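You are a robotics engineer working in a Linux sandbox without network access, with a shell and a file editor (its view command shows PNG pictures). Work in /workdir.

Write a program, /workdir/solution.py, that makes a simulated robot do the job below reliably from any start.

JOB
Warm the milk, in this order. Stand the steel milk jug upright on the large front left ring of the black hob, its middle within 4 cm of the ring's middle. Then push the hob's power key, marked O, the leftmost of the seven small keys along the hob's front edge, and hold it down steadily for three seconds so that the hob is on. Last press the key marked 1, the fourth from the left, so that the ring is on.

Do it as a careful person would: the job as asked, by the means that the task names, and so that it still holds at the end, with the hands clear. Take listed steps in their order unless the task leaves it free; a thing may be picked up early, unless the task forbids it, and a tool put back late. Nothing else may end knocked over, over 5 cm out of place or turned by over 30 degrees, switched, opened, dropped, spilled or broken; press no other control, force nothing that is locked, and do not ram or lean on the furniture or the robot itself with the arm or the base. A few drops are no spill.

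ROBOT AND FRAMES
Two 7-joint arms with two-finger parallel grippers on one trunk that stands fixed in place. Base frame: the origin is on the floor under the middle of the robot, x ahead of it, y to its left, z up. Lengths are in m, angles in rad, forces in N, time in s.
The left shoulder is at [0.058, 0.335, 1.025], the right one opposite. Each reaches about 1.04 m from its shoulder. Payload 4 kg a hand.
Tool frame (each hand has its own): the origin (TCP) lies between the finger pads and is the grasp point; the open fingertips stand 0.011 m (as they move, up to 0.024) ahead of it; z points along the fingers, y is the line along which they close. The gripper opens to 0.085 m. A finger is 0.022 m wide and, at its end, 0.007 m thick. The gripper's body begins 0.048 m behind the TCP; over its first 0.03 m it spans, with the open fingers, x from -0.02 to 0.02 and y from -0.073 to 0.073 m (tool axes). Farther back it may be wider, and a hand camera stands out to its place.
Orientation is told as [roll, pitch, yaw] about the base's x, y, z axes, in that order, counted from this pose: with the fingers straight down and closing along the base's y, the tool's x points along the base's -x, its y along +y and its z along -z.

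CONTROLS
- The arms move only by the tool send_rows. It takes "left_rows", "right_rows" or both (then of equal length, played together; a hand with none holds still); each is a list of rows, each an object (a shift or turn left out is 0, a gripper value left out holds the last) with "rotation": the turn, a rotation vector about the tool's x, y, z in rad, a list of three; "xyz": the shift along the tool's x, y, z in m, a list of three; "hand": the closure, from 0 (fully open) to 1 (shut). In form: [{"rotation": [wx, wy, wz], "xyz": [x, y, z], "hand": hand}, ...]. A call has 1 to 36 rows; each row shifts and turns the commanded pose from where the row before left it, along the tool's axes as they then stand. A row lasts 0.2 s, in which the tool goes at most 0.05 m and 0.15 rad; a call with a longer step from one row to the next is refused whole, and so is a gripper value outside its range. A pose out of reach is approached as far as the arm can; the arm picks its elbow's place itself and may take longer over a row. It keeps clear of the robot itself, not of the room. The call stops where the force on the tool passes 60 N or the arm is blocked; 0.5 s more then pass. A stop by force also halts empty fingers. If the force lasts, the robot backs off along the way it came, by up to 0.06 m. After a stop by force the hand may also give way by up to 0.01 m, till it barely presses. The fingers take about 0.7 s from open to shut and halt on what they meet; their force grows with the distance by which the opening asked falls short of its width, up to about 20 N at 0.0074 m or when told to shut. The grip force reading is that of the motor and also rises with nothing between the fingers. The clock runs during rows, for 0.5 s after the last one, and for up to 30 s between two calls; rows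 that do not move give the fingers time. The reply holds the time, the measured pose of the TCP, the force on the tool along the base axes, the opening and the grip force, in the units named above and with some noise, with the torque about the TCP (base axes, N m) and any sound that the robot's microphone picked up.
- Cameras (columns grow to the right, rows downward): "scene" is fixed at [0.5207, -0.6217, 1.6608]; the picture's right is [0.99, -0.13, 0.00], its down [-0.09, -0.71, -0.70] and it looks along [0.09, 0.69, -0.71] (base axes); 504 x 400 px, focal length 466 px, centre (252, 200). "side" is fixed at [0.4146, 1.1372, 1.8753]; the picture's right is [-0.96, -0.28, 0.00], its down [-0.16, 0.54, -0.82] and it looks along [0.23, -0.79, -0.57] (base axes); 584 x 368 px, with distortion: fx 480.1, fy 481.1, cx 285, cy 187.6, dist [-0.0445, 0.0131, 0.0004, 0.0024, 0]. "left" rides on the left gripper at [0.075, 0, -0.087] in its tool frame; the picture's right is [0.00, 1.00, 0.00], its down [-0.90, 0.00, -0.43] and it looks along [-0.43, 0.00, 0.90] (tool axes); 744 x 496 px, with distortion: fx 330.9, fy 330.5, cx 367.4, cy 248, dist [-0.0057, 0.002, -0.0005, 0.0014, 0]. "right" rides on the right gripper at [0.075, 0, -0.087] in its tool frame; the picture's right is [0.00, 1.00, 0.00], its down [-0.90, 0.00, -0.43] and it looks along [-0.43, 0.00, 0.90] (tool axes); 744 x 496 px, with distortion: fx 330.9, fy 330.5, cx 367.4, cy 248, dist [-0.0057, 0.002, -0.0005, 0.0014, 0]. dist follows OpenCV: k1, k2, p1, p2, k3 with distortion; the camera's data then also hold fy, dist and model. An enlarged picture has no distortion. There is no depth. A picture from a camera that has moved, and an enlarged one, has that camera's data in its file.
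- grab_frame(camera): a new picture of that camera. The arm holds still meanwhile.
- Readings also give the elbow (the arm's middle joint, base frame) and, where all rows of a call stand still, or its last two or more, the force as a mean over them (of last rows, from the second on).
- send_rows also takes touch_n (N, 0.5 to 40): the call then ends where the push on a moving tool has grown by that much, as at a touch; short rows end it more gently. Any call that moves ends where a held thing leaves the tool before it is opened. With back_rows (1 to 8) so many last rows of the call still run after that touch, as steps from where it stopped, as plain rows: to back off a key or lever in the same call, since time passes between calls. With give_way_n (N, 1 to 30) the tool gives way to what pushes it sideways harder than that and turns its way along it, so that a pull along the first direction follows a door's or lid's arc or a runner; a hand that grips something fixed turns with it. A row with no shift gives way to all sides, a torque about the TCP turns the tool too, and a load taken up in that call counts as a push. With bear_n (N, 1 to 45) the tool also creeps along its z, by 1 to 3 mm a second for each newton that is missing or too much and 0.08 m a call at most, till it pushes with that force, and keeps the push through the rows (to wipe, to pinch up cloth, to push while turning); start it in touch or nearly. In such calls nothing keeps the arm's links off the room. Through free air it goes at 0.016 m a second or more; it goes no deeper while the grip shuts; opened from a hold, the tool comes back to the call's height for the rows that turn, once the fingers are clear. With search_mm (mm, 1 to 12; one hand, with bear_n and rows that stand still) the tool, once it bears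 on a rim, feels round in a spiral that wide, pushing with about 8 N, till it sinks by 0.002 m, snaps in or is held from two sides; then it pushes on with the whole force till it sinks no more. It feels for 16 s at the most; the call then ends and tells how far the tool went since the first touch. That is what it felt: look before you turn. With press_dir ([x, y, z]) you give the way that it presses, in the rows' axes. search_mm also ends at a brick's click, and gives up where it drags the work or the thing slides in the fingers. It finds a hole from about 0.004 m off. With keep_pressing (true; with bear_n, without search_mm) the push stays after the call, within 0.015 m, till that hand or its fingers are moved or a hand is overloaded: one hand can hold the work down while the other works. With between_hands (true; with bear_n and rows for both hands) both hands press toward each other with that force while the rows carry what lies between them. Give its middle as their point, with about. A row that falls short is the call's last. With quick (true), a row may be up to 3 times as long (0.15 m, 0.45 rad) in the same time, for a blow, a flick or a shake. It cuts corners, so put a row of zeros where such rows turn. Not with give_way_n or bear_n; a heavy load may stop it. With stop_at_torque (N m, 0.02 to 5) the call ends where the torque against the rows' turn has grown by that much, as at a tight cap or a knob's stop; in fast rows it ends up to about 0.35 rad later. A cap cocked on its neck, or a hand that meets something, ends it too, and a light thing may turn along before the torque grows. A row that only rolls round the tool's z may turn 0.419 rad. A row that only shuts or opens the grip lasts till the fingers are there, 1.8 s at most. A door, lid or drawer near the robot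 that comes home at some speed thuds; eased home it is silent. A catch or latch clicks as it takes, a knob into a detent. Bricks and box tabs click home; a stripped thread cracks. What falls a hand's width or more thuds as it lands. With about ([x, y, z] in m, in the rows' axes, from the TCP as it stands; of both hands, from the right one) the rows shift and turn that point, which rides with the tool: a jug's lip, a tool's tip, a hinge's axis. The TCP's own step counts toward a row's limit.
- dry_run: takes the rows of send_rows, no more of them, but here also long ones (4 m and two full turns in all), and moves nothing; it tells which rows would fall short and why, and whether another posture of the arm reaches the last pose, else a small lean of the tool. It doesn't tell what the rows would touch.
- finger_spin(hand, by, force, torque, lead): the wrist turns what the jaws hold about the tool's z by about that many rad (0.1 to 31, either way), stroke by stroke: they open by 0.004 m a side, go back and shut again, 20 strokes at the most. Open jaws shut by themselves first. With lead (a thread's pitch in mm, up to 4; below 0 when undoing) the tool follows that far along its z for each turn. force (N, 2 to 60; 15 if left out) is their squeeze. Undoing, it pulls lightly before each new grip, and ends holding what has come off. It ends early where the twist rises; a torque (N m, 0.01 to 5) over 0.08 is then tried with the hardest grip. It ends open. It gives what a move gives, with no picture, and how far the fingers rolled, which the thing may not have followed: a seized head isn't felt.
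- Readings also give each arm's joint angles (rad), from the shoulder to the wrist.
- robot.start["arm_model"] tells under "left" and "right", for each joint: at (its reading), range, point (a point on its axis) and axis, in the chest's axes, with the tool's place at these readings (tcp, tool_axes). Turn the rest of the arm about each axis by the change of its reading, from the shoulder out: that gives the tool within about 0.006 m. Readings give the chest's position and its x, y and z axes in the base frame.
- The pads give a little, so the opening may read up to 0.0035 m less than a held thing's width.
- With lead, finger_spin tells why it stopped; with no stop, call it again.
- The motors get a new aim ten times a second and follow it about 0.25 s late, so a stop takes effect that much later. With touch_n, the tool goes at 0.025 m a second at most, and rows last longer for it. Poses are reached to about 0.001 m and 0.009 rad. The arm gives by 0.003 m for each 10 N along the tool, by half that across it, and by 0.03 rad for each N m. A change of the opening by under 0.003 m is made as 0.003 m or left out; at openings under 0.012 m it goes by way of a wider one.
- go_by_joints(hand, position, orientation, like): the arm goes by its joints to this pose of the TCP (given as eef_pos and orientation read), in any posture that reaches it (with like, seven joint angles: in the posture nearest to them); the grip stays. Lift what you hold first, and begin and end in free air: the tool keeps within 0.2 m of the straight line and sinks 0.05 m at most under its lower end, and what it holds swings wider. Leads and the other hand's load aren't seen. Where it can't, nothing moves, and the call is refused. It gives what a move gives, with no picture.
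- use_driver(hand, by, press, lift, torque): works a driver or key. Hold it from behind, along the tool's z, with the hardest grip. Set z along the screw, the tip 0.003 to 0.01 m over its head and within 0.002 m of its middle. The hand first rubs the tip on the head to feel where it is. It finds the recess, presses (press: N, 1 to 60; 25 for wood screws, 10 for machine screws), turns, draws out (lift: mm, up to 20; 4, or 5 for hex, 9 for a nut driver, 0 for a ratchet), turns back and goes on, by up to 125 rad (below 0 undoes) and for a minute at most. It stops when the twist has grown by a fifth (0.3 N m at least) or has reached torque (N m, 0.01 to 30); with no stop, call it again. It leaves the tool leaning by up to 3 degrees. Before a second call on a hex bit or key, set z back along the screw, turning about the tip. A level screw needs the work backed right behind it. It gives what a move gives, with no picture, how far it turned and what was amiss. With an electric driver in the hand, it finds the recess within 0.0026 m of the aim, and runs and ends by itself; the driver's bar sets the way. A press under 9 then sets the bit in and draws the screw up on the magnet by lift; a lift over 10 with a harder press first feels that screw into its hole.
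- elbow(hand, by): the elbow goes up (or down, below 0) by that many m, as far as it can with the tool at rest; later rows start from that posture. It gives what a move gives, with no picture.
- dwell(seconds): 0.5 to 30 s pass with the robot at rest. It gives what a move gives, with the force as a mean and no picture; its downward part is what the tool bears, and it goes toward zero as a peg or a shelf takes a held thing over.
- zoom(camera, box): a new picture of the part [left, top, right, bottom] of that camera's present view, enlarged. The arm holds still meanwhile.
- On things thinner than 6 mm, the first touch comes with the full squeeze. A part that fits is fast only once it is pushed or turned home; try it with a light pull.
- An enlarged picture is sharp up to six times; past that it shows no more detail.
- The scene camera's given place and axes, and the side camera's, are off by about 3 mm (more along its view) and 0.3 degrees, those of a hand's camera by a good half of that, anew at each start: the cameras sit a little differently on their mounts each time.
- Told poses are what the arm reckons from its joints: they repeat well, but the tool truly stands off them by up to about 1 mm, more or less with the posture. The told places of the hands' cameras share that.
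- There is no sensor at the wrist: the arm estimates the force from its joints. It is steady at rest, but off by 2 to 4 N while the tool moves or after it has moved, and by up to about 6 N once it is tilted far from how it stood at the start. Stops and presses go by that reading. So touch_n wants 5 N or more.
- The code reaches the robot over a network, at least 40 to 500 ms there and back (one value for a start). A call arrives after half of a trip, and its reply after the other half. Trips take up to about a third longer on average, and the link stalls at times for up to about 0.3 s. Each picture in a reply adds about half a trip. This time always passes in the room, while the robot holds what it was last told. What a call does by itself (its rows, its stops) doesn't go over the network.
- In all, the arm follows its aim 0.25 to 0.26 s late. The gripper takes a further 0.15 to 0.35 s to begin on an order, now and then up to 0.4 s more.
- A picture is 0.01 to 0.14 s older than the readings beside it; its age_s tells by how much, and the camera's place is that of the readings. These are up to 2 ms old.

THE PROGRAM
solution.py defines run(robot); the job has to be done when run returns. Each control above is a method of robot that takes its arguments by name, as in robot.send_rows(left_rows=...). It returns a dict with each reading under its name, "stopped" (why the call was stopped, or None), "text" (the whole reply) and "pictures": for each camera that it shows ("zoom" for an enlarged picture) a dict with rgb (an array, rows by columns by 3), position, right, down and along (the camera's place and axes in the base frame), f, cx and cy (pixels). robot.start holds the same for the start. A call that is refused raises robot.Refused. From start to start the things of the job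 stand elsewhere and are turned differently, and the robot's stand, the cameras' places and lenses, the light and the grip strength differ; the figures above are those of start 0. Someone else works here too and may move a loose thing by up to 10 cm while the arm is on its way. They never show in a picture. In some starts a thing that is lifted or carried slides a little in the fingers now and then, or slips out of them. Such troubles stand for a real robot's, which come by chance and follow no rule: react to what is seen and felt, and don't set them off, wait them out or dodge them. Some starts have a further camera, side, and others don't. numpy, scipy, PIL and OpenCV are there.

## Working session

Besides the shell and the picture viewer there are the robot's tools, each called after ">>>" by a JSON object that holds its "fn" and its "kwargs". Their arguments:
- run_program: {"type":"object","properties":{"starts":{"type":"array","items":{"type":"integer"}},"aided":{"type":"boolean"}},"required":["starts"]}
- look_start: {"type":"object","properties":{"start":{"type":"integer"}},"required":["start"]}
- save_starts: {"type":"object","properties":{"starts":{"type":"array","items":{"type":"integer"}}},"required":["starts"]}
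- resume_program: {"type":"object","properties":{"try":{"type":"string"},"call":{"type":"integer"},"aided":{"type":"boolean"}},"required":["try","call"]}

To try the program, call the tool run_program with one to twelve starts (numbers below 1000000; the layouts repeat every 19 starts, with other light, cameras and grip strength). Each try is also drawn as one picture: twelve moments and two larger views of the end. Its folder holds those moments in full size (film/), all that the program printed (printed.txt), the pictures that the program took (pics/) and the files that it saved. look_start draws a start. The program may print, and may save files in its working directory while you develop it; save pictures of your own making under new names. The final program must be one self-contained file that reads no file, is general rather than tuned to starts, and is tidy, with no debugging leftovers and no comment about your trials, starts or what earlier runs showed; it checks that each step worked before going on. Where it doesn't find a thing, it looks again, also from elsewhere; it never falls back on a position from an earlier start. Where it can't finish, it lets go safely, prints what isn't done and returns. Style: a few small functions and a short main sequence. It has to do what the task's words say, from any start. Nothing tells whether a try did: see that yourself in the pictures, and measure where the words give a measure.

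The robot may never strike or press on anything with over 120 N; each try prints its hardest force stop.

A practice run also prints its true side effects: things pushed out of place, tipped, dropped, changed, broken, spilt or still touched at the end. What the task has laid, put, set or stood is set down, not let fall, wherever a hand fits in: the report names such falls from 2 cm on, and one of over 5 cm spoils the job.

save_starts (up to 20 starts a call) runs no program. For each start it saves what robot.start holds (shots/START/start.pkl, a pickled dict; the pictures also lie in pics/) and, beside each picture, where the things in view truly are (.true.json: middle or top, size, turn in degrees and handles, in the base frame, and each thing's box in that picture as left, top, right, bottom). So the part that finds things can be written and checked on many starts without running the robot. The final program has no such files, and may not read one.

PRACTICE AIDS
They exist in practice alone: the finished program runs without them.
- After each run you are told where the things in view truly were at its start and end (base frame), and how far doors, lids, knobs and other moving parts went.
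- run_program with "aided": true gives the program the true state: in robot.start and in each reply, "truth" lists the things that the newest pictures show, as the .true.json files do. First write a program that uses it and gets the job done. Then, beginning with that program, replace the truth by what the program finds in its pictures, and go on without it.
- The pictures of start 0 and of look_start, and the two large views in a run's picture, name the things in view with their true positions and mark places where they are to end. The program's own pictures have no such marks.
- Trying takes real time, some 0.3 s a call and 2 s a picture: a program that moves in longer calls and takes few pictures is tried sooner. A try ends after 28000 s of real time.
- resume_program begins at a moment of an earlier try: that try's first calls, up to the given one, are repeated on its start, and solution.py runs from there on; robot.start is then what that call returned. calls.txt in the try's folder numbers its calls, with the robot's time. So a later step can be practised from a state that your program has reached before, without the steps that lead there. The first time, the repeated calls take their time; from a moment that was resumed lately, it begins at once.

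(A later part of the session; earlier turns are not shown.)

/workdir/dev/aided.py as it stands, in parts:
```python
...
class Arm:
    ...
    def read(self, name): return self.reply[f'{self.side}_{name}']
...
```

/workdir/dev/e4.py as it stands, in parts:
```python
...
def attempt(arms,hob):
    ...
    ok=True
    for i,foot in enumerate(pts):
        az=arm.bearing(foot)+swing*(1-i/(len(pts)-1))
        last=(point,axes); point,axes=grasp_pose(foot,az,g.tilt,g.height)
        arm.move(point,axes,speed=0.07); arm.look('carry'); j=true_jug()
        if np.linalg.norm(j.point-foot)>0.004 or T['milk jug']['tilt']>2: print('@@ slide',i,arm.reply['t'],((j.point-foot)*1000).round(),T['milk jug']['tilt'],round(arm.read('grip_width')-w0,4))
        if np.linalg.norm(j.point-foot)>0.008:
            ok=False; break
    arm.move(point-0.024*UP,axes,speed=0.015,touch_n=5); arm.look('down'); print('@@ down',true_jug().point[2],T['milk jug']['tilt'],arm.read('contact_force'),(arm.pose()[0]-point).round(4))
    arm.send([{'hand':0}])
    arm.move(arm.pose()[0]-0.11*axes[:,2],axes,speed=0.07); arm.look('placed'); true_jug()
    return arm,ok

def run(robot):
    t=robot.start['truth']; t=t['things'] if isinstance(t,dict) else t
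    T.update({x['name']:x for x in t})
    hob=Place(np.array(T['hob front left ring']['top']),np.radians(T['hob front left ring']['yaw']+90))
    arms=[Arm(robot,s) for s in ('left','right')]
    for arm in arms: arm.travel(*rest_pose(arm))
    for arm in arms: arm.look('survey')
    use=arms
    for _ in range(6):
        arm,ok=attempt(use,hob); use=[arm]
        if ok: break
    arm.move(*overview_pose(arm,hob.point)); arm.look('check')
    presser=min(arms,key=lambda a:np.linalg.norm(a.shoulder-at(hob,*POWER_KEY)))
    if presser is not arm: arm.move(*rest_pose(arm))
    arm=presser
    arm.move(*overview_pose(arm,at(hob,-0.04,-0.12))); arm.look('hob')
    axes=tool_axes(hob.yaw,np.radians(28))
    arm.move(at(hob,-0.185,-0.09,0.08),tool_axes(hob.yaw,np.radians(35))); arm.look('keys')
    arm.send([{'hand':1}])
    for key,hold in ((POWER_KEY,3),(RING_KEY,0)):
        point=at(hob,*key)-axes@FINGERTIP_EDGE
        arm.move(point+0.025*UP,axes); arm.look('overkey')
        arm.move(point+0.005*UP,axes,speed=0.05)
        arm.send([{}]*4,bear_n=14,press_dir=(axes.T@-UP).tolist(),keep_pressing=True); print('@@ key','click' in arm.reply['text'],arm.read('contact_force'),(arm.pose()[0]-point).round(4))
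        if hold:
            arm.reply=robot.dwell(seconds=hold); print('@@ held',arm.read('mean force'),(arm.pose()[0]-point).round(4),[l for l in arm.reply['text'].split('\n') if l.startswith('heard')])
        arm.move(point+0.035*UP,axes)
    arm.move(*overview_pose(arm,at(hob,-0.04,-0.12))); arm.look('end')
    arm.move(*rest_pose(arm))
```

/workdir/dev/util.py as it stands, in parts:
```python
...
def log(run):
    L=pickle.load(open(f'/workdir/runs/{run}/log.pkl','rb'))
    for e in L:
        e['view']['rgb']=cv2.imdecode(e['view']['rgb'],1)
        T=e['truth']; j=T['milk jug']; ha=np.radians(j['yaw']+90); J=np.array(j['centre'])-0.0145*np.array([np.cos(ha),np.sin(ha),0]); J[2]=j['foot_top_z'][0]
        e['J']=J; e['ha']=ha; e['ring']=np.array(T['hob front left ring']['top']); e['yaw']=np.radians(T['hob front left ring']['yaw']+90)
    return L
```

```bash
cd /workdir; cat dev/per.py; echo ------; cat dev/util.py; echo -----; cat dev/t3.py; echo -----; cat dev/t4.py; echo ----; cat dev/showlog.py dev/m.py
```

```text
import itertools
from collections import namedtuple
import cv2
import numpy as np
UP = np.array([0.0, 0.0, 1.0])
Place = namedtuple('Place', 'point yaw')
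HOB_THICKNESS=0.006
RINGS = [(0.0, 0.0, 0.105), (0.2, 0.0, 0.075), (-0.01, -0.295, 0.075), (0.19, -0.295, 0.09)]
HOB_FRONT, HOB_BACK, HOB_LEFT, HOB_RIGHT = -0.186, 0.334, 0.1475, -0.4425
JUG_RADIUS, JUG_SHOULDER, RIM_RADIUS, JUG_HEIGHT = 0.038, 0.053, 0.0315, 0.088
HANDLE = np.array([(0.036, 0.078), (0.043, 0.077), (0.05, 0.076), (0.057, 0.075), (0.061, 0.072), (0.063, 0.066),
                   (0.063, 0.056), (0.0625, 0.046), (0.062, 0.036), (0.061, 0.028), (0.056, 0.022), (0.048, 0.022), (0.04, 0.022)])

def heading(a):
    return np.stack([np.cos(a), np.sin(a), np.zeros_like(a)], -1)

def circle(ahead, left, up, radius, count=33):
    return np.array([ahead, left, up]) + radius*heading(np.linspace(0, 2*np.pi, count))

class View:
    def __init__(self, picture):
        self.position = np.asarray(picture['position'], float)
        lens = np.array([[picture['f'], 0, picture['cx']-0.5], [0, picture.get('fy', picture['f']), picture['cy']-0.5], [0, 0, 1]])
        self.matrix = lens @ np.array([picture['right'], picture['down'], picture['along']])
        self.focal = picture['f']
        self.rgb = cv2.undistort(np.ascontiguousarray(picture['rgb']), lens, np.asarray(picture.get('dist', np.zeros(5)), float)).astype(np.float32)
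        tone = cv2.GaussianBlur(np.sqrt(self.rgb+4), (0, 0), 0.7)
        slope = cv2.Sobel(tone, -1, 1, 0, scale=1/8) + 1j*cv2.Sobel(tone, -1, 0, 1, scale=1/8)
        self.tensor = np.dstack([(slope**2).real.mean(2), (slope**2).imag.mean(2), (abs(slope)**2).mean(2)]).astype(np.float32)
        self.cache={}
    def pixels(self, points):
        seen = (points-self.position) @ self.matrix.T
        return seen[..., :2]/np.maximum(seen[..., 2:], 1e-3)
    def sample(self, image, pixels):
        h,w=image.shape[:2]
        flat = pixels.reshape(-1, 2).astype(np.float32)
        n=len(flat); pad=(-n)%1024
        flat=np.pad(flat,((0,pad),(0,0))).reshape(-1,1024,2)
        return cv2.remap(image, flat, None, cv2.INTER_LINEAR).reshape(n+pad,-1)[:n].reshape(*pixels.shape[:-1],-1)
    def edges(self, blur):
        key=round(blur,1)
        if key not in self.cache:
            t = cv2.GaussianBlur(self.tensor, (0, 0), max(key,0.5))
            self.cache[key]=t[..., :2]/(t[..., 2:]+EPS**2)
        return self.cache[key]
    def support(self, curves, slack):
        """curves (..., N, 3) -> per segment support"""
        px = self.pixels(curves)
        step = np.diff(px[..., 0]+1j*px[..., 1])
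        across = -(step/(abs(step)+1e-9))**2
        blur = slack*self.focal/np.linalg.norm(curves.reshape(-1,3).mean(0)-self.position)
        e = self.sample(self.edges(blur), (px[..., 1:, :]+px[..., :-1, :])/2)
        return e[..., 0]*across.real + e[..., 1]*across.imag
EPS=0.12
def placed(shape, poses):
    x, y, z, yaw = poses.T[:, :, None, None]
    flat = (shape[..., 0]+1j*shape[..., 1])*np.exp(1j*yaw)
    return np.stack([flat.real+x, flat.imag+y, shape[..., 2]+z], -1)

def scores(views, shape, poses, slack):
    out=[]
    for part in np.array_split(poses, len(poses)*shape.size//1500000+1):
        curves=placed(shape, part)
        out.append(np.mean([v.support(curves, slack).mean((1,2)) for v in views],0))
    return np.concatenate(out)

def grid(*axes): return np.stack(np.meshgrid(*axes, indexing='ij'), -1).reshape(-1, len(axes))

def refine(views, shape, pose, span, slack, rounds=5):
    span=np.array(span,float)
    for _ in range(rounds):
        poses = pose + grid(*[np.linspace(-s, s, 5 if s else 1) for s in span])
        s = scores(views, shape, poses, slack)
        pose = poses[s.argmax()]; span*=0.55
    return pose, s.max()

corners=np.array([(HOB_FRONT,HOB_LEFT,0),(HOB_FRONT,HOB_RIGHT,0),(HOB_BACK,HOB_RIGHT,0),(HOB_BACK,HOB_LEFT,0)])
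HOB_RINGS=np.array([circle(a,l,0,r,49) for a,l,r in RINGS])
HOB=np.concatenate([HOB_RINGS,[np.linspace(corners[i],corners[i-1],49) for i in (0,1,2)]])
RIM=circle(0,0,JUG_HEIGHT,RIM_RADIUS)[None]

def find_hob(views):
    spots=grid(np.arange(0.2,1.15,0.008),np.arange(-1.0,1.0,0.008),np.arange(0.85,0.935,0.012),[0.0])
    spots=spots[np.hypot(spots[:,0],spots[:,1])<1.2]
    s=scores(views,circle(0,0,0,RINGS[0][2],25)[None],spots,0.003)
    top=spots[np.argsort(-s)[:60]]
    poses=(top[:,None]+grid([0],[0],[0],np.radians(np.arange(-90,90,1.5)))).reshape(-1,4)
    s=scores(views,HOB,poses,0.003)
    return refine(views,HOB,poses[s.argmax()],(0.008,0.008,0.008,0.03),0.001)

def jug_outline(view, feet):
    """(M,3) -> (M,curves,N,3)"""
    to = view.position-feet
    a = np.arctan2(to[:,1],to[:,0])[:,None]
    n=13
    t=np.linspace(0,1,n)
    tang=np.arccos(np.clip(JUG_RADIUS/np.hypot(to[:,0],to[:,1]),0,1))[:,None]
    cs=[RIM_RADIUS*heading(a+(t+k)*2*np.pi/3)+JUG_HEIGHT*UP for k in range(3)]
    cs.append(JUG_RADIUS*heading(a+(2*t-1)*tang)+0.001*UP)
    for sg in (1,-1): cs.append(JUG_RADIUS*heading(a+sg*tang)+(t*JUG_SHOULDER)[:,None]*UP)
    return feet[:,None,None]+np.stack(cs,1)
------
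import json,cv2,numpy as np,pickle,glob
def load(path):
    c=json.load(open(path[:-4]+'.json')); c={k:(np.array(v) if isinstance(v,list) else v) for k,v in c.items()}
    c['rgb']=cv2.imread(path)[:,:,::-1].copy(); return c
def project(c,P):
    d=np.asarray(P,float)-c['position']; z=d@c['along']; x=d@c['right']/z; y=d@c['down']/z
    if 'dist' in c:
        k1,k2,p1,p2,k3=c['dist']; r=x*x+y*y; g=1+r*(k1+r*(k2+r*k3))
        x,y=x*g+2*p1*x*y+p2*(r+2*x*x),y*g+p1*(r+2*y*y)+2*p2*x*y
    return np.stack([c['cx']+c['f']*x,c['cy']+c.get('fy',c['f'])*y],-1)
def ray(c,u,v):
    x=(u-c['cx'])/c['f'];y=(v-c['cy'])/c.get('fy',c['f'])
    if 'dist' in c: x,y=cv2.undistortPoints(np.array([[[x,y]]],float),np.eye(3),c['dist'])[0,0]
    d=c['along']+x*c['right']+y*c['down']; return d/np.linalg.norm(d)
def onz(c,u,v,z):
    d=ray(c,u,v); return c['position']+d*(z-c['position'][2])/d[2]
def save(p,im): cv2.imwrite(p,np.ascontiguousarray(im[:,:,::-1]))
def things(i):
    th={}
    for f in glob.glob(f'/workdir/shots/{i}/pics/*.true.json'):
        for t in json.load(open(f))['things']: th[t['name']]=t
    return th
def start(i): return pickle.load(open(f'/workdir/shots/{i}/start.pkl','rb'))
def log(run):
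    L=pickle.load(open(f'/workdir/runs/{run}/log.pkl','rb'))
    for e in L:
        e['view']['rgb']=cv2.imdecode(e['view']['rgb'],1)
        T=e['truth']; j=T['milk jug']; ha=np.radians(j['yaw']+90); J=np.array(j['centre'])-0.0145*np.array([np.cos(ha),np.sin(ha),0]); J[2]=j['foot_top_z'][0]
        e['J']=J; e['ha']=ha; e['ring']=np.array(T['hob front left ring']['top']); e['yaw']=np.radians(T['hob front left ring']['yaw']+90)
    return L
-----
from util import *
from per import *
import per,time,sys
per.EPS=float(sys.argv[1])
for i in range(19):
    s=start(i);T=things(i); ring=np.array(T['hob front left ring']['top']); yaw=np.radians(T['hob front left ring']['yaw']+90)
    j=T['milk jug']; J=np.array(j['centre'])-0.0145*heading(np.radians(j['yaw']+90)); J[2]=0.88
    t=time.time(); V={k:View(p) for k,p in s['pictures'].items()}
    g=grid(np.arange(-0.21,0.3,0.005),np.arange(-0.8,0.8,0.005))
    feet=ring+g[:,:1]*heading(yaw)+g[:,1:]*heading(yaw+np.pi/2)-[0,0,0.006]
    S={k:v.support(jug_outline(v,feet),0.002).mean(2) for k,v in V.items()}
    near=np.linalg.norm(feet-J,axis=1)<0.012; far=np.linalg.norm(feet-J,axis=1)>0.04
    out=[]
    for names in (['scene'],['scene','side'],['scene','left','right']):
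      for w in ([1,1,1,0,0,0],[1,1,1,1,0.5,0.5]):
        sc=sum(S[n]@w/sum(w) for n in names)
        out.append(f'{sc[near].max():.2f}/{sc[far].max():.2f}'+('!' if sc[near].max()<sc[far].max() else ' '))
    print(i,*out,round(time.time()-t,1))
-----
from util import *
from per import *
import per
np.set_printoptions(suppress=True,linewidth=200)
for run in ['006_start3','006_start9','006_start11','006_start14']:
    L=log(run)
    for e in L:
        if e['label'] not in('hob',): continue
        v=View(e['view']); p0=np.r_[e['ring'],e['yaw']]
        out=[]
        for k,(a,l,r) in enumerate(RINGS):
            best=max(((*refine([v],circle(a,l,0,rr,97)[None],p0,(0.006,0.006,0,0),0.001,6),rr) for rr in r+np.arange(-0.003,0.0031,0.0005)),key=lambda x:x[1])
            d=best[0][:3]-p0[:3]; out.append(np.round(np.array([d@heading(e['yaw']),d@heading(e['yaw']+np.pi/2),best[2]-r])*1000,1))
        for k in (4,5,6):
            ds=np.arange(-0.012,0.012,0.0005); n=heading(e['yaw']+(0 if k==5 else np.pi/2))
            s=scores([v],HOB[k:k+1],p0+np.c_[ds[:,None]*n,ds*0],0.0005); out.append(round(ds[s.argmax()]*1000,1))
        print(run,*out)
    for e in L:
        if e['label'] not in('survey','overview','hob','keys','overkey','check'): continue
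        v=View(e['view']); p0=np.r_[e['ring'],e['yaw']]; out=[]
        for sh,span in ((HOB_RINGS,(0.008,0.008,0.008,0.02)),(HOB_RINGS,(0.008,0.008,0,0.02)),(HOB,(0.008,0.008,0,0.02))):
            p,s=refine([v],sh,p0+[0.002,0.002,0,0],span,0.001,7)
            key=np.array([[[-0.161,-0.0875,0]]]); d=(placed(key,p[None])-placed(key,p0[None])).ravel()
            out+=[(d*1000).round(1),round(np.degrees(p[3]-p0[3]),1),round(s,2),'|']
        print('   ',e['label'],e['side'],*out)
----
import sys,pickle,cv2,numpy as np
L=pickle.load(open(sys.argv[1]+'/log.pkl','rb')); idx=[int(a) for a in sys.argv[4:]] or range(len(L)); cols=int(sys.argv[2]); w=int(sys.argv[3])
ims=[]
for i in idx:
    im=cv2.imdecode(L[i]['view']['rgb'],1)[:,:,::-1].copy(); im=cv2.resize(im,(w,w*2//3),interpolation=cv2.INTER_AREA); cv2.putText(im,f"{i} {L[i]['label']}",(5,20),0,0.6,(0,255,0),2); ims.append(im)
while len(ims)%cols: ims.append(ims[0]*0)
cv2.imwrite('/tmp/a.png',np.vstack([np.hstack(ims[i:i+cols]) for i in range(0,len(ims),cols)]))
import sys,cv2,numpy as np
out,cols,w=sys.argv[1],int(sys.argv[2]),int(sys.argv[3]); ims=[cv2.imread(f) for f in sys.argv[4:]]
ims=[cv2.resize(i,(w,int(w*i.shape[0]/i.shape[1])),interpolation=cv2.INTER_AREA) for i in ims]
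h=max(i.shape[0] for i in ims); ims=[np.pad(i,((0,h-i.shape[0]),(0,0),(0,0))) for i in ims]
while len(ims)%cols: ims.append(ims[0]*0)
cv2.imwrite(out,np.vstack([np.hstack(ims[i:i+cols]) for i in range(0,len(ims),cols)]))
```

```bash
cd /workdir/dev; python -c "
from util import *
for run in ['006_start3','006_start11']:
    L=log(run)
    for i,e in enumerate(L): print(run,i,e['label'],e['side'],e['J'].round(4),round(np.degrees(e['ha']),1),e['width'],e['truth']['milk jug']['tilt'])
"; python showlog.py ../runs/006_start3 3 620 0 2 3 4 5 6 8 12 14
```

```text
006_start3 0 survey left [0.819  0.3444 0.88  ] 110.0 0.0853 0
006_start3 1 survey right [0.819  0.3444 0.88  ] 110.0 0.0853 0
006_start3 2 overview left [0.819  0.3444 0.88  ] 110.0 0.0853 0
006_start3 3 hover left [0.819  0.3444 0.88  ] 110.0 0.0853 0
006_start3 4 hover left [0.819  0.3444 0.88  ] 110.0 0.0853 0
006_start3 5 at left [0.819  0.3444 0.88  ] 110.0 0.0853 0
006_start3 6 shut left [0.818  0.3454 0.88  ] 110.0 0.074 0
006_start3 7 carry left [0.818  0.3454 0.899 ] 110.0 0.074 0
006_start3 8 carry left [0.8145 0.3067 0.899 ] 100.0 0.074 1
006_start3 9 carry left [0.8195 0.2365 0.899 ] 88.0 0.074 0
006_start3 10 carry left [0.8255 0.1659 0.899 ] 76.0 0.074 0
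006_start3 11 carry left [0.8273 0.1417 0.899 ] 67.0 0.074 0
006_start3 12 carry left [0.8295 0.1166 0.899 ] 59.0 0.074 0
006_start3 13 carry left [0.8351 0.0474 0.898 ] 47.0 0.074 1
006_start3 14 carry left [ 0.8393 -0.0175  0.898 ] 36.0 0.074 0
006_start3 15 down left [ 0.8393 -0.0175  0.886 ] 36.0 0.0735 0
006_start3 16 placed left [ 0.8383 -0.0185  0.886 ] 36.0 0.0853 0
006_start3 17 check left [ 0.8383 -0.0185  0.886 ] 36.0 0.0853 0
006_start3 18 hob right [ 0.8383 -0.0185  0.886 ] 36.0 0.0853 0
006_start3 19 keys right [ 0.8383 -0.0185  0.886 ] 36.0 0.0853 0
006_start3 20 overkey right [ 0.8383 -0.0185  0.886 ] 36.0 0.0 0
006_start3 21 overkey right [ 0.8383 -0.0185  0.886 ] 36.0 0.0 0
006_start3 22 end right [ 0.8383 -0.0185  0.886 ] 36.0 0.0 0
006_start11 0 survey left [ 0.8573 -0.2889  0.88  ] 230.0 0.0852 0
006_start11 1 survey right [ 0.8573 -0.2889  0.88  ] 230.0 0.0852 0
006_start11 2 overview right [ 0.8573 -0.2889  0.88  ] 230.0 0.0852 0
006_start11 3 hover right [ 0.8573 -0.2889  0.88  ] 230.0 0.0852 0
006_start11 4 hover right [ 0.8573 -0.2889  0.88  ] 230.0 0.0852 0
006_start11 5 at right [ 0.8573 -0.2889  0.88  ] 230.0 0.0852 0
006_start11 6 shut right [ 0.8573 -0.2889  0.88  ] 230.0 0.0732 0
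006_start11 7 carry right [ 0.8583 -0.2889  0.899 ] 230.0 0.0732 0
006_start11 8 carry right [ 0.8673 -0.3549  0.899 ] 219.0 0.0723 0
006_start11 9 carry right [ 0.8223 -0.4073  0.899 ] 212.0 0.0723 0
006_start11 10 carry right [ 0.7819 -0.4594  0.88  ] 207.0 0.0684 0
006_start11 11 down right [ 0.7819 -0.4594  0.88  ] 207.0 0.0684 0
006_start11 12 placed right [ 0.7819 -0.4584  0.88  ] 207.0 0.0849 0
006_start11 13 overview right [ 0.7819 -0.4584  0.88  ] 207.0 0.0849 0
006_start11 14 hover right [ 0.7819 -0.4584  0.88  ] 207.0 0.0849 0
006_start11 15 hover right [ 0.7819 -0.4584  0.88  ] 207.0 0.0849 0
006_start11 16 at right [ 0.7819 -0.4584  0.88  ] 207.0 0.0849 0
006_start11 17 shut right [ 0.7819 -0.4584  0.88  ] 207.0 0.0723 0
006_start11 18 carry right [ 0.7819 -0.4584  0.898 ] 207.0 0.0723 0
006_start11 19 carry right [ 0.7443 -0.4773  0.899 ] 203.0 0.0723 0
006_start11 20 carry right [ 0.7219 -0.5068  0.899 ] 197.0 0.0723 0
006_start11 21 carry right [ 0.7073 -0.5265  0.892 ] 190.0 0.0708 0
006_start11 22 down right [ 0.7073 -0.5265  0.886 ] 190.0 0.0708 0
006_start11 23 placed right [ 0.7073 -0.5275  0.886 ] 190.0 0.0849 0
006_start11 24 overview right [ 0.7073 -0.5275  0.886 ] 190.0 0.0849 0
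006_start11 25 hover right [ 0.7073 -0.5275  0.886 ] 190.0 0.0849 0
006_start11 26 hover right [ 0.7073 -0.5275  0.886 ] 190.0 0.0849 0
006_start11 27 at right [ 0.7073 -0.5275  0.886 ] 190.0 0.0849 0
006_start11 28 shut right [ 0.7073 -0.5285  0.886 ] 190.0 0.072 0
006_start11 29 carry right [ 0.7063 -0.5275  0.899 ] 190.0 0.072 0
006_start11 30 carry right [ 0.6854 -0.5405  0.9   ] 186.0 0.072 0
006_start11 31 carry right [ 0.6725 -0.5502  0.9   ] 183.0 0.072 0
006_start11 32 carry right [ 0.6354 -0.6093  0.899 ] 175.0 0.072 0
006_start11 33 carry right [ 0.6163 -0.6415  0.9   ] 170.0 0.072 0
006_start11 34 down right [ 0.6163 -0.6425  0.886 ] 170.0 0.072 0
006_start11 35 placed right [ 0.6163 -0.6415  0.886 ] 170.0 0.0849 0
006_start11 36 check right [ 0.6163 -0.6415  0.886 ] 170.0 0.0849 0
006_start11 37 hob right [ 0.6163 -0.6415  0.886 ] 170.0 0.0849 0
006_start11 38 keys right [ 0.6163 -0.6415  0.886 ] 170.0 0.0849 0
006_start11 39 overkey right [ 0.6163 -0.6415  0.886 ] 170.0 0.0 0
006_start11 40 overkey right [ 0.6163 -0.6415  0.886 ] 170.0 0.0 0
006_start11 41 end right [ 0.6163 -0.6415  0.886 ] 170.0 0.0 0
```

View /tmp/a.png

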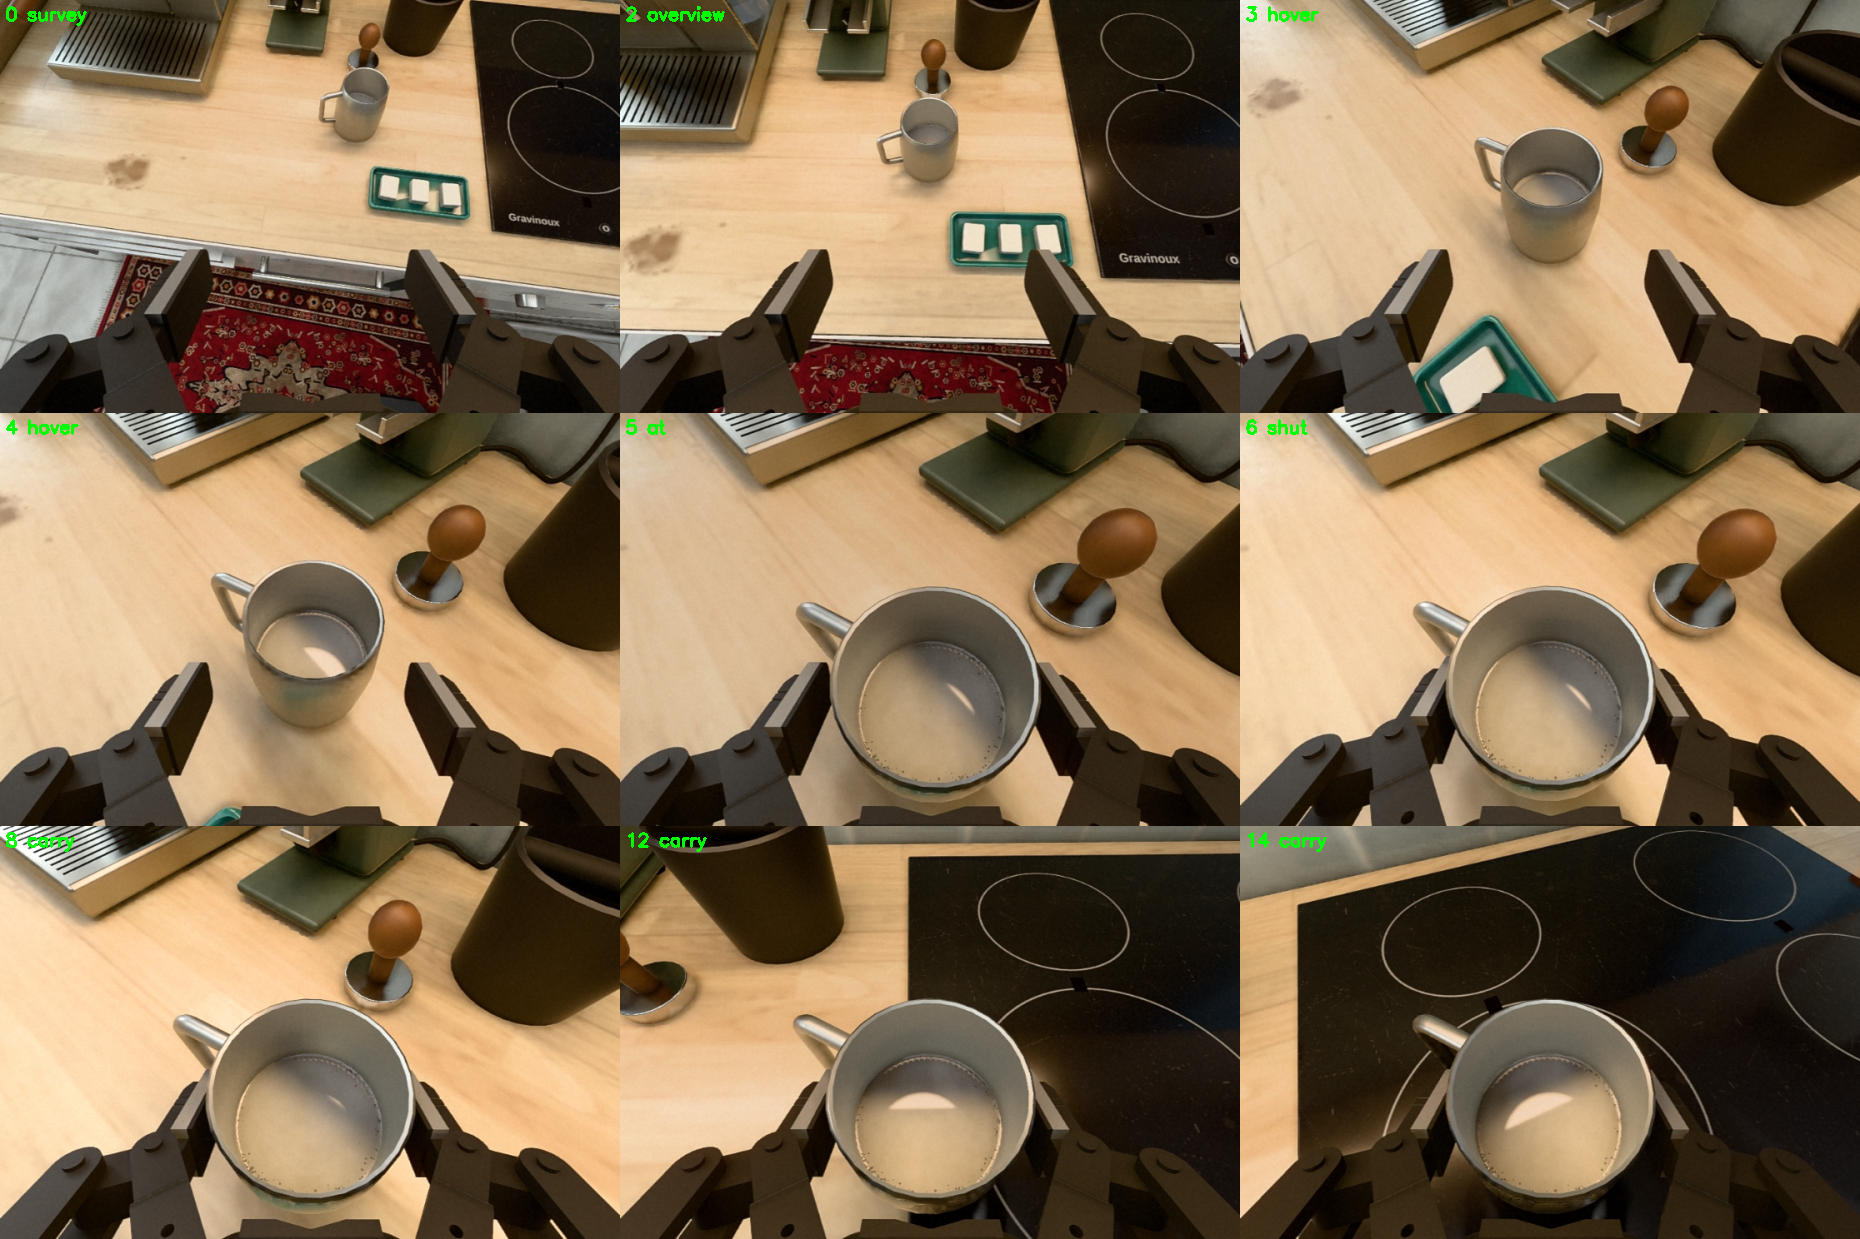

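```bash
cd /workdir/dev; sed -i "s/^        print('  ',self.side,'joints t'.*$/        pass/" aided.py; sed -i "s/print('@@ down'/0 and print('@@ down'/; s/print('@@ held'/0 and print('@@ held'/" e4.py; cat aided.py e4.py > ../solution.py; python -c "import ast;ast.parse(open('/workdir/solution.py').read())"
```

```text
(no output)
```

>>> {"fn": "run_program", "kwargs": {"starts": [1,4,5,6,7,8,10,12,13,15,16,17], "aided": true}}

```text
start 1: the program ran to its end; ended at 104 s after 74 calls; force stops 0; side effects: none; picture: runs/007_start1/film.png
truly, at the start (base frame, m): milk jug middle [0.825, 0.139, 0.924], turned -166.0 degrees; hob front left ring top [0.84, -0.119, 0.886], turned -90.0 degrees; hob power key middle [0.679, -0.136, 0.886], slid to -0.0 (shut 0.0, open 0.002); hob one zone key middle [0.679, -0.276, 0.886], slid to -0.0 (shut 0.0, open 0.002); hob plus key middle [0.679, -0.216, 0.886], slid to -0.0 (shut 0.0, open 0.002); hob minus key middle [0.679, -0.176, 0.886], slid to -0.0 (shut 0.0, open 0.002); hob two zone key middle [0.679, -0.316, 0.886], slid to -0.0 (shut 0.0, open 0.002); hob three zone key middle [0.679, -0.356, 0.886], slid to -0.0 (shut 0.0, open 0.002); hob four zone key middle [0.679, -0.396, 0.886], slid to -0.0 (shut 0.0, open 0.002); dishwasher tablet middle [0.7, 0.094, 0.891], turned -177.0 degrees; dishwasher tablet middle [0.7, 0.14, 0.891], turned 179.0 degrees
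truly, at the end (base frame, m): milk jug middle [0.842, -0.133, 0.93], turned -175.0 degrees; hob front left ring top [0.84, -0.119, 0.886], turned -90.0 degrees; hob power key middle [0.679, -0.136, 0.886], slid to -0.0 (shut 0.0, open 0.002); hob one zone key middle [0.679, -0.276, 0.886], slid to -0.0 (shut 0.0, open 0.002); hob four zone key middle [0.679, -0.396, 0.886], slid to -0.0 (shut 0.0, open 0.002); hob three zone key middle [0.679, -0.356, 0.886], slid to -0.0 (shut 0.0, open 0.002); hob two zone key middle [0.679, -0.316, 0.886], slid to -0.0 (shut 0.0, open 0.002); hob plus key middle [0.679, -0.216, 0.886], slid to -0.0 (shut 0.0, open 0.002); hob minus key middle [0.679, -0.176, 0.886], slid to -0.0 (shut 0.0, open 0.002); dishwasher tablet middle [0.7, 0.186, 0.891], turned 175.0 degrees; oven temperature dial middle [0.571, -0.436, 0.776], turned to -0.0 degrees (shut 0.0, open 260.0); dishwasher tablet middle [0.7, 0.14, 0.891], turned 179.0 degrees; tablet dish middle [0.7, 0.14, 0.887], turned 180.0 degrees; dishwasher tablet middle [0.7, 0.094, 0.891], turned -177.0 degrees
truly, parts that move: hob power key slides from 0 (shut) to 2 (open) mm: -0 at the start, -0 to 1.4 on the way, -0 at the end; hob one zone key slides from 0 (shut) to 2 (open) mm: -0 at the start, -0 to 1.4 on the way, -0 at the end; hob plus key slides from 0 (shut) to 2 (open) mm: -0 at the start, -0 to -0 on the way, -0 at the end; hob minus key slides from 0 (shut) to 2 (open) mm: -0 at the start, -0 to -0 on the way, -0 at the end; hob two zone key slides from 0 (shut) to 2 (open) mm: -0 at the start, -0 to -0 on the way, -0 at the end; hob three zone key slides from 0 (shut) to 2 (open) mm: -0 at the start, -0 to -0 on the way, -0 at the end; hob four zone key slides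 from 0 (shut) to 2 (open) mm: -0 at the start, -0 to -0 on the way, -0 at the end; dishwasher program dial turns from 0 (shut) to 240 (open) degrees: 0 at the start, 0 to 0 on the way, 0 at the end
plan left [-13.  55.   0.] 0.06 room 0.0087 [0.532 0.651]
plan left [-13.  55.   0.] 0.06 room 0.0087 [0.532 0.651]
   OFF 0.0096 0.019
@@ slide 2 34.1 [ -4.  11. -23.] 5 -0.0064
   OFF 0.0311 0.023
plan left [-24.  55.  -4.] 0.064 room 0.0102 [0.554 0.652]
plan left [-24.  55.  -4.] 0.064 room 0.0102 [0.554 0.652]
   OFF 0.0099 0.003
@@ key True [-5.5, -2.0, 10.4] [ 0.0002 -0.0001 -0.0008]
   OFF 0.0097 0.006
@@ key True [-5.3, 0.1, 13.5] [-0.0002  0.0001 -0.0007]
   OFF 0.0101 0.008

start 4: the program ran to its end; ended at 98 s after 61 calls; force stops 0; side effects: none; picture: runs/007_start4/film.png
truly, at the start (base frame, m): milk jug middle [0.842, 0.374, 0.924], turned 115.0 degrees; hob front left ring top [0.89, -0.069, 0.886], turned -90.0 degrees; hob power key middle [0.729, -0.086, 0.886], slid to -0.0 (shut 0.0, open 0.002); hob one zone key middle [0.729, -0.226, 0.886], slid to -0.0 (shut 0.0, open 0.002); hob plus key middle [0.729, -0.166, 0.886], slid to -0.0 (shut 0.0, open 0.002); hob minus key middle [0.729, -0.126, 0.886], slid to -0.0 (shut 0.0, open 0.002); hob two zone key middle [0.729, -0.266, 0.886], slid to -0.0 (shut 0.0, open 0.002); hob three zone key middle [0.729, -0.306, 0.886], slid to -0.0 (shut 0.0, open 0.002); oven mode dial middle [0.622, -0.046, 0.776], turned to -0.0 degrees (shut 0.0, open 270.0); hob four zone key middle [0.729, -0.346, 0.886], slid to -0.0 (shut 0.0, open 0.002); oven temperature dial middle [0.621, -0.386, 0.776], turned to -0.0 degrees (shut 0.0, open 260.0)
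truly, at the end (base frame, m): milk jug middle [0.877, -0.067, 0.93], turned 81.0 degrees; hob front left ring top [0.89, -0.069, 0.886], turned -90.0 degrees; hob power key middle [0.729, -0.086, 0.886], slid to -0.0 (shut 0.0, open 0.002); hob one zone key middle [0.729, -0.226, 0.886], slid to -0.0 (shut 0.0, open 0.002); hob four zone key middle [0.729, -0.346, 0.886], slid to -0.0 (shut 0.0, open 0.002); hob three zone key middle [0.729, -0.306, 0.886], slid to -0.0 (shut 0.0, open 0.002); hob two zone key middle [0.729, -0.266, 0.886], slid to -0.0 (shut 0.0, open 0.002); dishwasher tablet middle [0.75, 0.236, 0.891], turned 175.0 degrees; oven temperature dial middle [0.621, -0.386, 0.776], turned to -0.0 degrees (shut 0.0, open 260.0); dishwasher tablet middle [0.75, 0.19, 0.891], turned 179.0 degrees; hob plus key middle [0.729, -0.166, 0.886], slid to -0.0 (shut 0.0, open 0.002); tablet dish middle [0.75, 0.19, 0.887], turned 180.0 degrees; dishwasher tablet middle [0.75, 0.144, 0.891], turned -177.0 degrees; hob minus key middle [0.729, -0.126, 0.886], slid to -0.0 (shut 0.0, open 0.002)
truly, parts that move: hob power key slides from 0 (shut) to 2 (open) mm: -0 at the start, -0 to 1.4 on the way, -0 at the end; hob one zone key slides from 0 (shut) to 2 (open) mm: -0 at the start, -0 to 1.4 on the way, -0 at the end; hob plus key slides from 0 (shut) to 2 (open) mm: -0 at the start, -0 to -0 on the way, -0 at the end; hob minus key slides from 0 (shut) to 2 (open) mm: -0 at the start, -0 to -0 on the way, -0 at the end; hob two zone key slides from 0 (shut) to 2 (open) mm: -0 at the start, -0 to -0 on the way, -0 at the end; hob three zone key slides from 0 (shut) to 2 (open) mm: -0 at the start, -0 to -0 on the way, -0 at the end; oven mode dial turns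 from 0 (shut) to 270 (open) degrees: -0 at the start, -0 to -0 on the way, -0 at the end; hob four zone key slides from 0 (shut) to 2 (open) mm: -0 at the start, -0 to -0 on the way, -0 at the end
plan left [ 7. 50.  4.] 0.072 room 0.0101 [0.575 0.699]
plan left [ 7. 50.  4.] 0.072 room 0.0101 [0.575 0.699]
   OFF 0.01 0.005
@@ key True [-3.1, -0.9, 11.2] [ 0.0006 -0.0007 -0.0003]
   OFF 0.0108 0.01
@@ key True [-4.8, -1.4, 13.1] [ 0.0003  0.0004 -0.0004]
   OFF 0.0104 0.006

start 5: the program ran to its end; ended at 90 s after 59 calls; force stops 0; side effects: none; picture: runs/007_start5/film.png
truly, at the start (base frame, m): milk jug middle [0.795, 0.321, 0.924], turned 97.0 degrees; hob front left ring top [0.84, -0.068, 0.886], turned -90.0 degrees; hob power key middle [0.679, -0.086, 0.886], slid to -0.0 (shut 0.0, open 0.002); hob one zone key middle [0.679, -0.226, 0.886], slid to -0.0 (shut 0.0, open 0.002); hob two zone key middle [0.679, -0.266, 0.886], slid to -0.0 (shut 0.0, open 0.002); hob three zone key middle [0.679, -0.306, 0.886], slid to -0.0 (shut 0.0, open 0.002); hob plus key middle [0.679, -0.166, 0.886], slid to -0.0 (shut 0.0, open 0.002); hob four zone key middle [0.679, -0.346, 0.886], slid to -0.0 (shut 0.0, open 0.002); hob minus key middle [0.679, -0.126, 0.886], slid to -0.0 (shut 0.0, open 0.002)
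truly, at the end (base frame, m): milk jug middle [0.827, -0.065, 0.93], turned 75.0 degrees; hob front left ring top [0.84, -0.068, 0.886], turned -90.0 degrees; hob power key middle [0.679, -0.086, 0.886], slid to -0.0 (shut 0.0, open 0.002); hob one zone key middle [0.679, -0.226, 0.886], slid to -0.0 (shut 0.0, open 0.002); hob four zone key middle [0.679, -0.346, 0.886], slid to -0.0 (shut 0.0, open 0.002); hob three zone key middle [0.679, -0.306, 0.886], slid to -0.0 (shut 0.0, open 0.002); hob two zone key middle [0.679, -0.266, 0.886], slid to -0.0 (shut 0.0, open 0.002); dishwasher tablet middle [0.7, 0.236, 0.891], turned 175.0 degrees; dishwasher tablet middle [0.7, 0.19, 0.891], turned 179.0 degrees; tablet dish middle [0.7, 0.19, 0.887], turned -180.0 degrees; hob plus key middle [0.679, -0.166, 0.886], slid to -0.0 (shut 0.0, open 0.002); oven temperature dial middle [0.572, -0.386, 0.776], turned to -0.0 degrees (shut 0.0, open 260.0); dishwasher tablet middle [0.7, 0.144, 0.891], turned -177.0 degrees; hob minus key middle [0.679, -0.126, 0.886], slid to -0.0 (shut 0.0, open 0.002); espresso machine steam wand middle [0.895, 0.6, 1.186], slid to 0.075 (shut 0.0, open 0.075)
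truly, parts that move: hob power key slides from 0 (shut) to 2 (open) mm: -0 at the start, -0 to 1.3 on the way, -0 at the end; hob one zone key slides from 0 (shut) to 2 (open) mm: -0 at the start, -0 to 1.4 on the way, -0 at the end; hob two zone key slides from 0 (shut) to 2 (open) mm: -0 at the start, -0 to -0 on the way, -0 at the end; hob three zone key slides from 0 (shut) to 2 (open) mm: -0 at the start, -0 to -0 on the way, -0 at the end; hob plus key slides from 0 (shut) to 2 (open) mm: -0 at the start, -0 to -0 on the way, -0 at the end; hob four zone key slides from 0 (shut) to 2 (open) mm: -0 at the start, -0 to -0 on the way, -0 at the end; hob minus key slides from 0 (shut) to 2 (open) mm: -0 at the start, -0 to -0 on the way, -0 at the end; dishwasher program dial turns from 0 (shut) to 240 (open) degrees: 0 at the start, 0 to 0 on the way, 0 at the end
plan left [-1. 40.  0.] 0.064 room 0.0103 [0.572 0.698]
plan left [-1. 40.  0.] 0.064 room 0.0103 [0.572 0.698]
@@ slide 4 39.0 [-0. -1. -5.] 3 -0.0018
@@ slide 5 40.8 [-0. -0. -6.] 3 -0.0018
@@ slide 6 42.5 [-0. -1. -6.] 3 -0.0018
@@ slide 7 44.8 [-0. -1. -5.] 2 -0.0018
@@ slide 8 47.0 [ 0.  0. -6.] 3 -0.0018
   OFF 0.0145 0.006
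@@ key True [-2.6, -0.8, 13.5] [-0.     -0.0002  0.0004]
   OFF 0.0088 0.011
@@ key True [-4.9, -2.8, 14.0] [-0.0001 -0.0001  0.0005]
   OFF 0.0094 0.004

start 6: the program ran to its end; ended at 88 s after 59 calls; force stops 0; side effects: none; picture: runs/007_start6/film.png
truly, at the start (base frame, m): milk jug middle [0.85, 0.376, 0.924], turned 13.0 degrees; hob front left ring top [0.84, -0.069, 0.886], turned -90.0 degrees; hob power key middle [0.679, -0.086, 0.886], slid to -0.0 (shut 0.0, open 0.002); hob one zone key middle [0.679, -0.226, 0.886], slid to -0.0 (shut 0.0, open 0.002); hob two zone key middle [0.679, -0.266, 0.886], slid to -0.0 (shut 0.0, open 0.002); hob plus key middle [0.679, -0.166, 0.886], slid to -0.0 (shut 0.0, open 0.002); hob three zone key middle [0.679, -0.306, 0.886], slid to -0.0 (shut 0.0, open 0.002); hob minus key middle [0.679, -0.126, 0.886], slid to -0.0 (shut 0.0, open 0.002); hob four zone key middle [0.679, -0.346, 0.886], slid to -0.0 (shut 0.0, open 0.002); oven temperature dial middle [0.571, -0.386, 0.776], turned to -0.0 degrees (shut 0.0, open 260.0); oven mode dial middle [0.572, -0.046, 0.776], turned to -0.0 degrees (shut 0.0, open 270.0)
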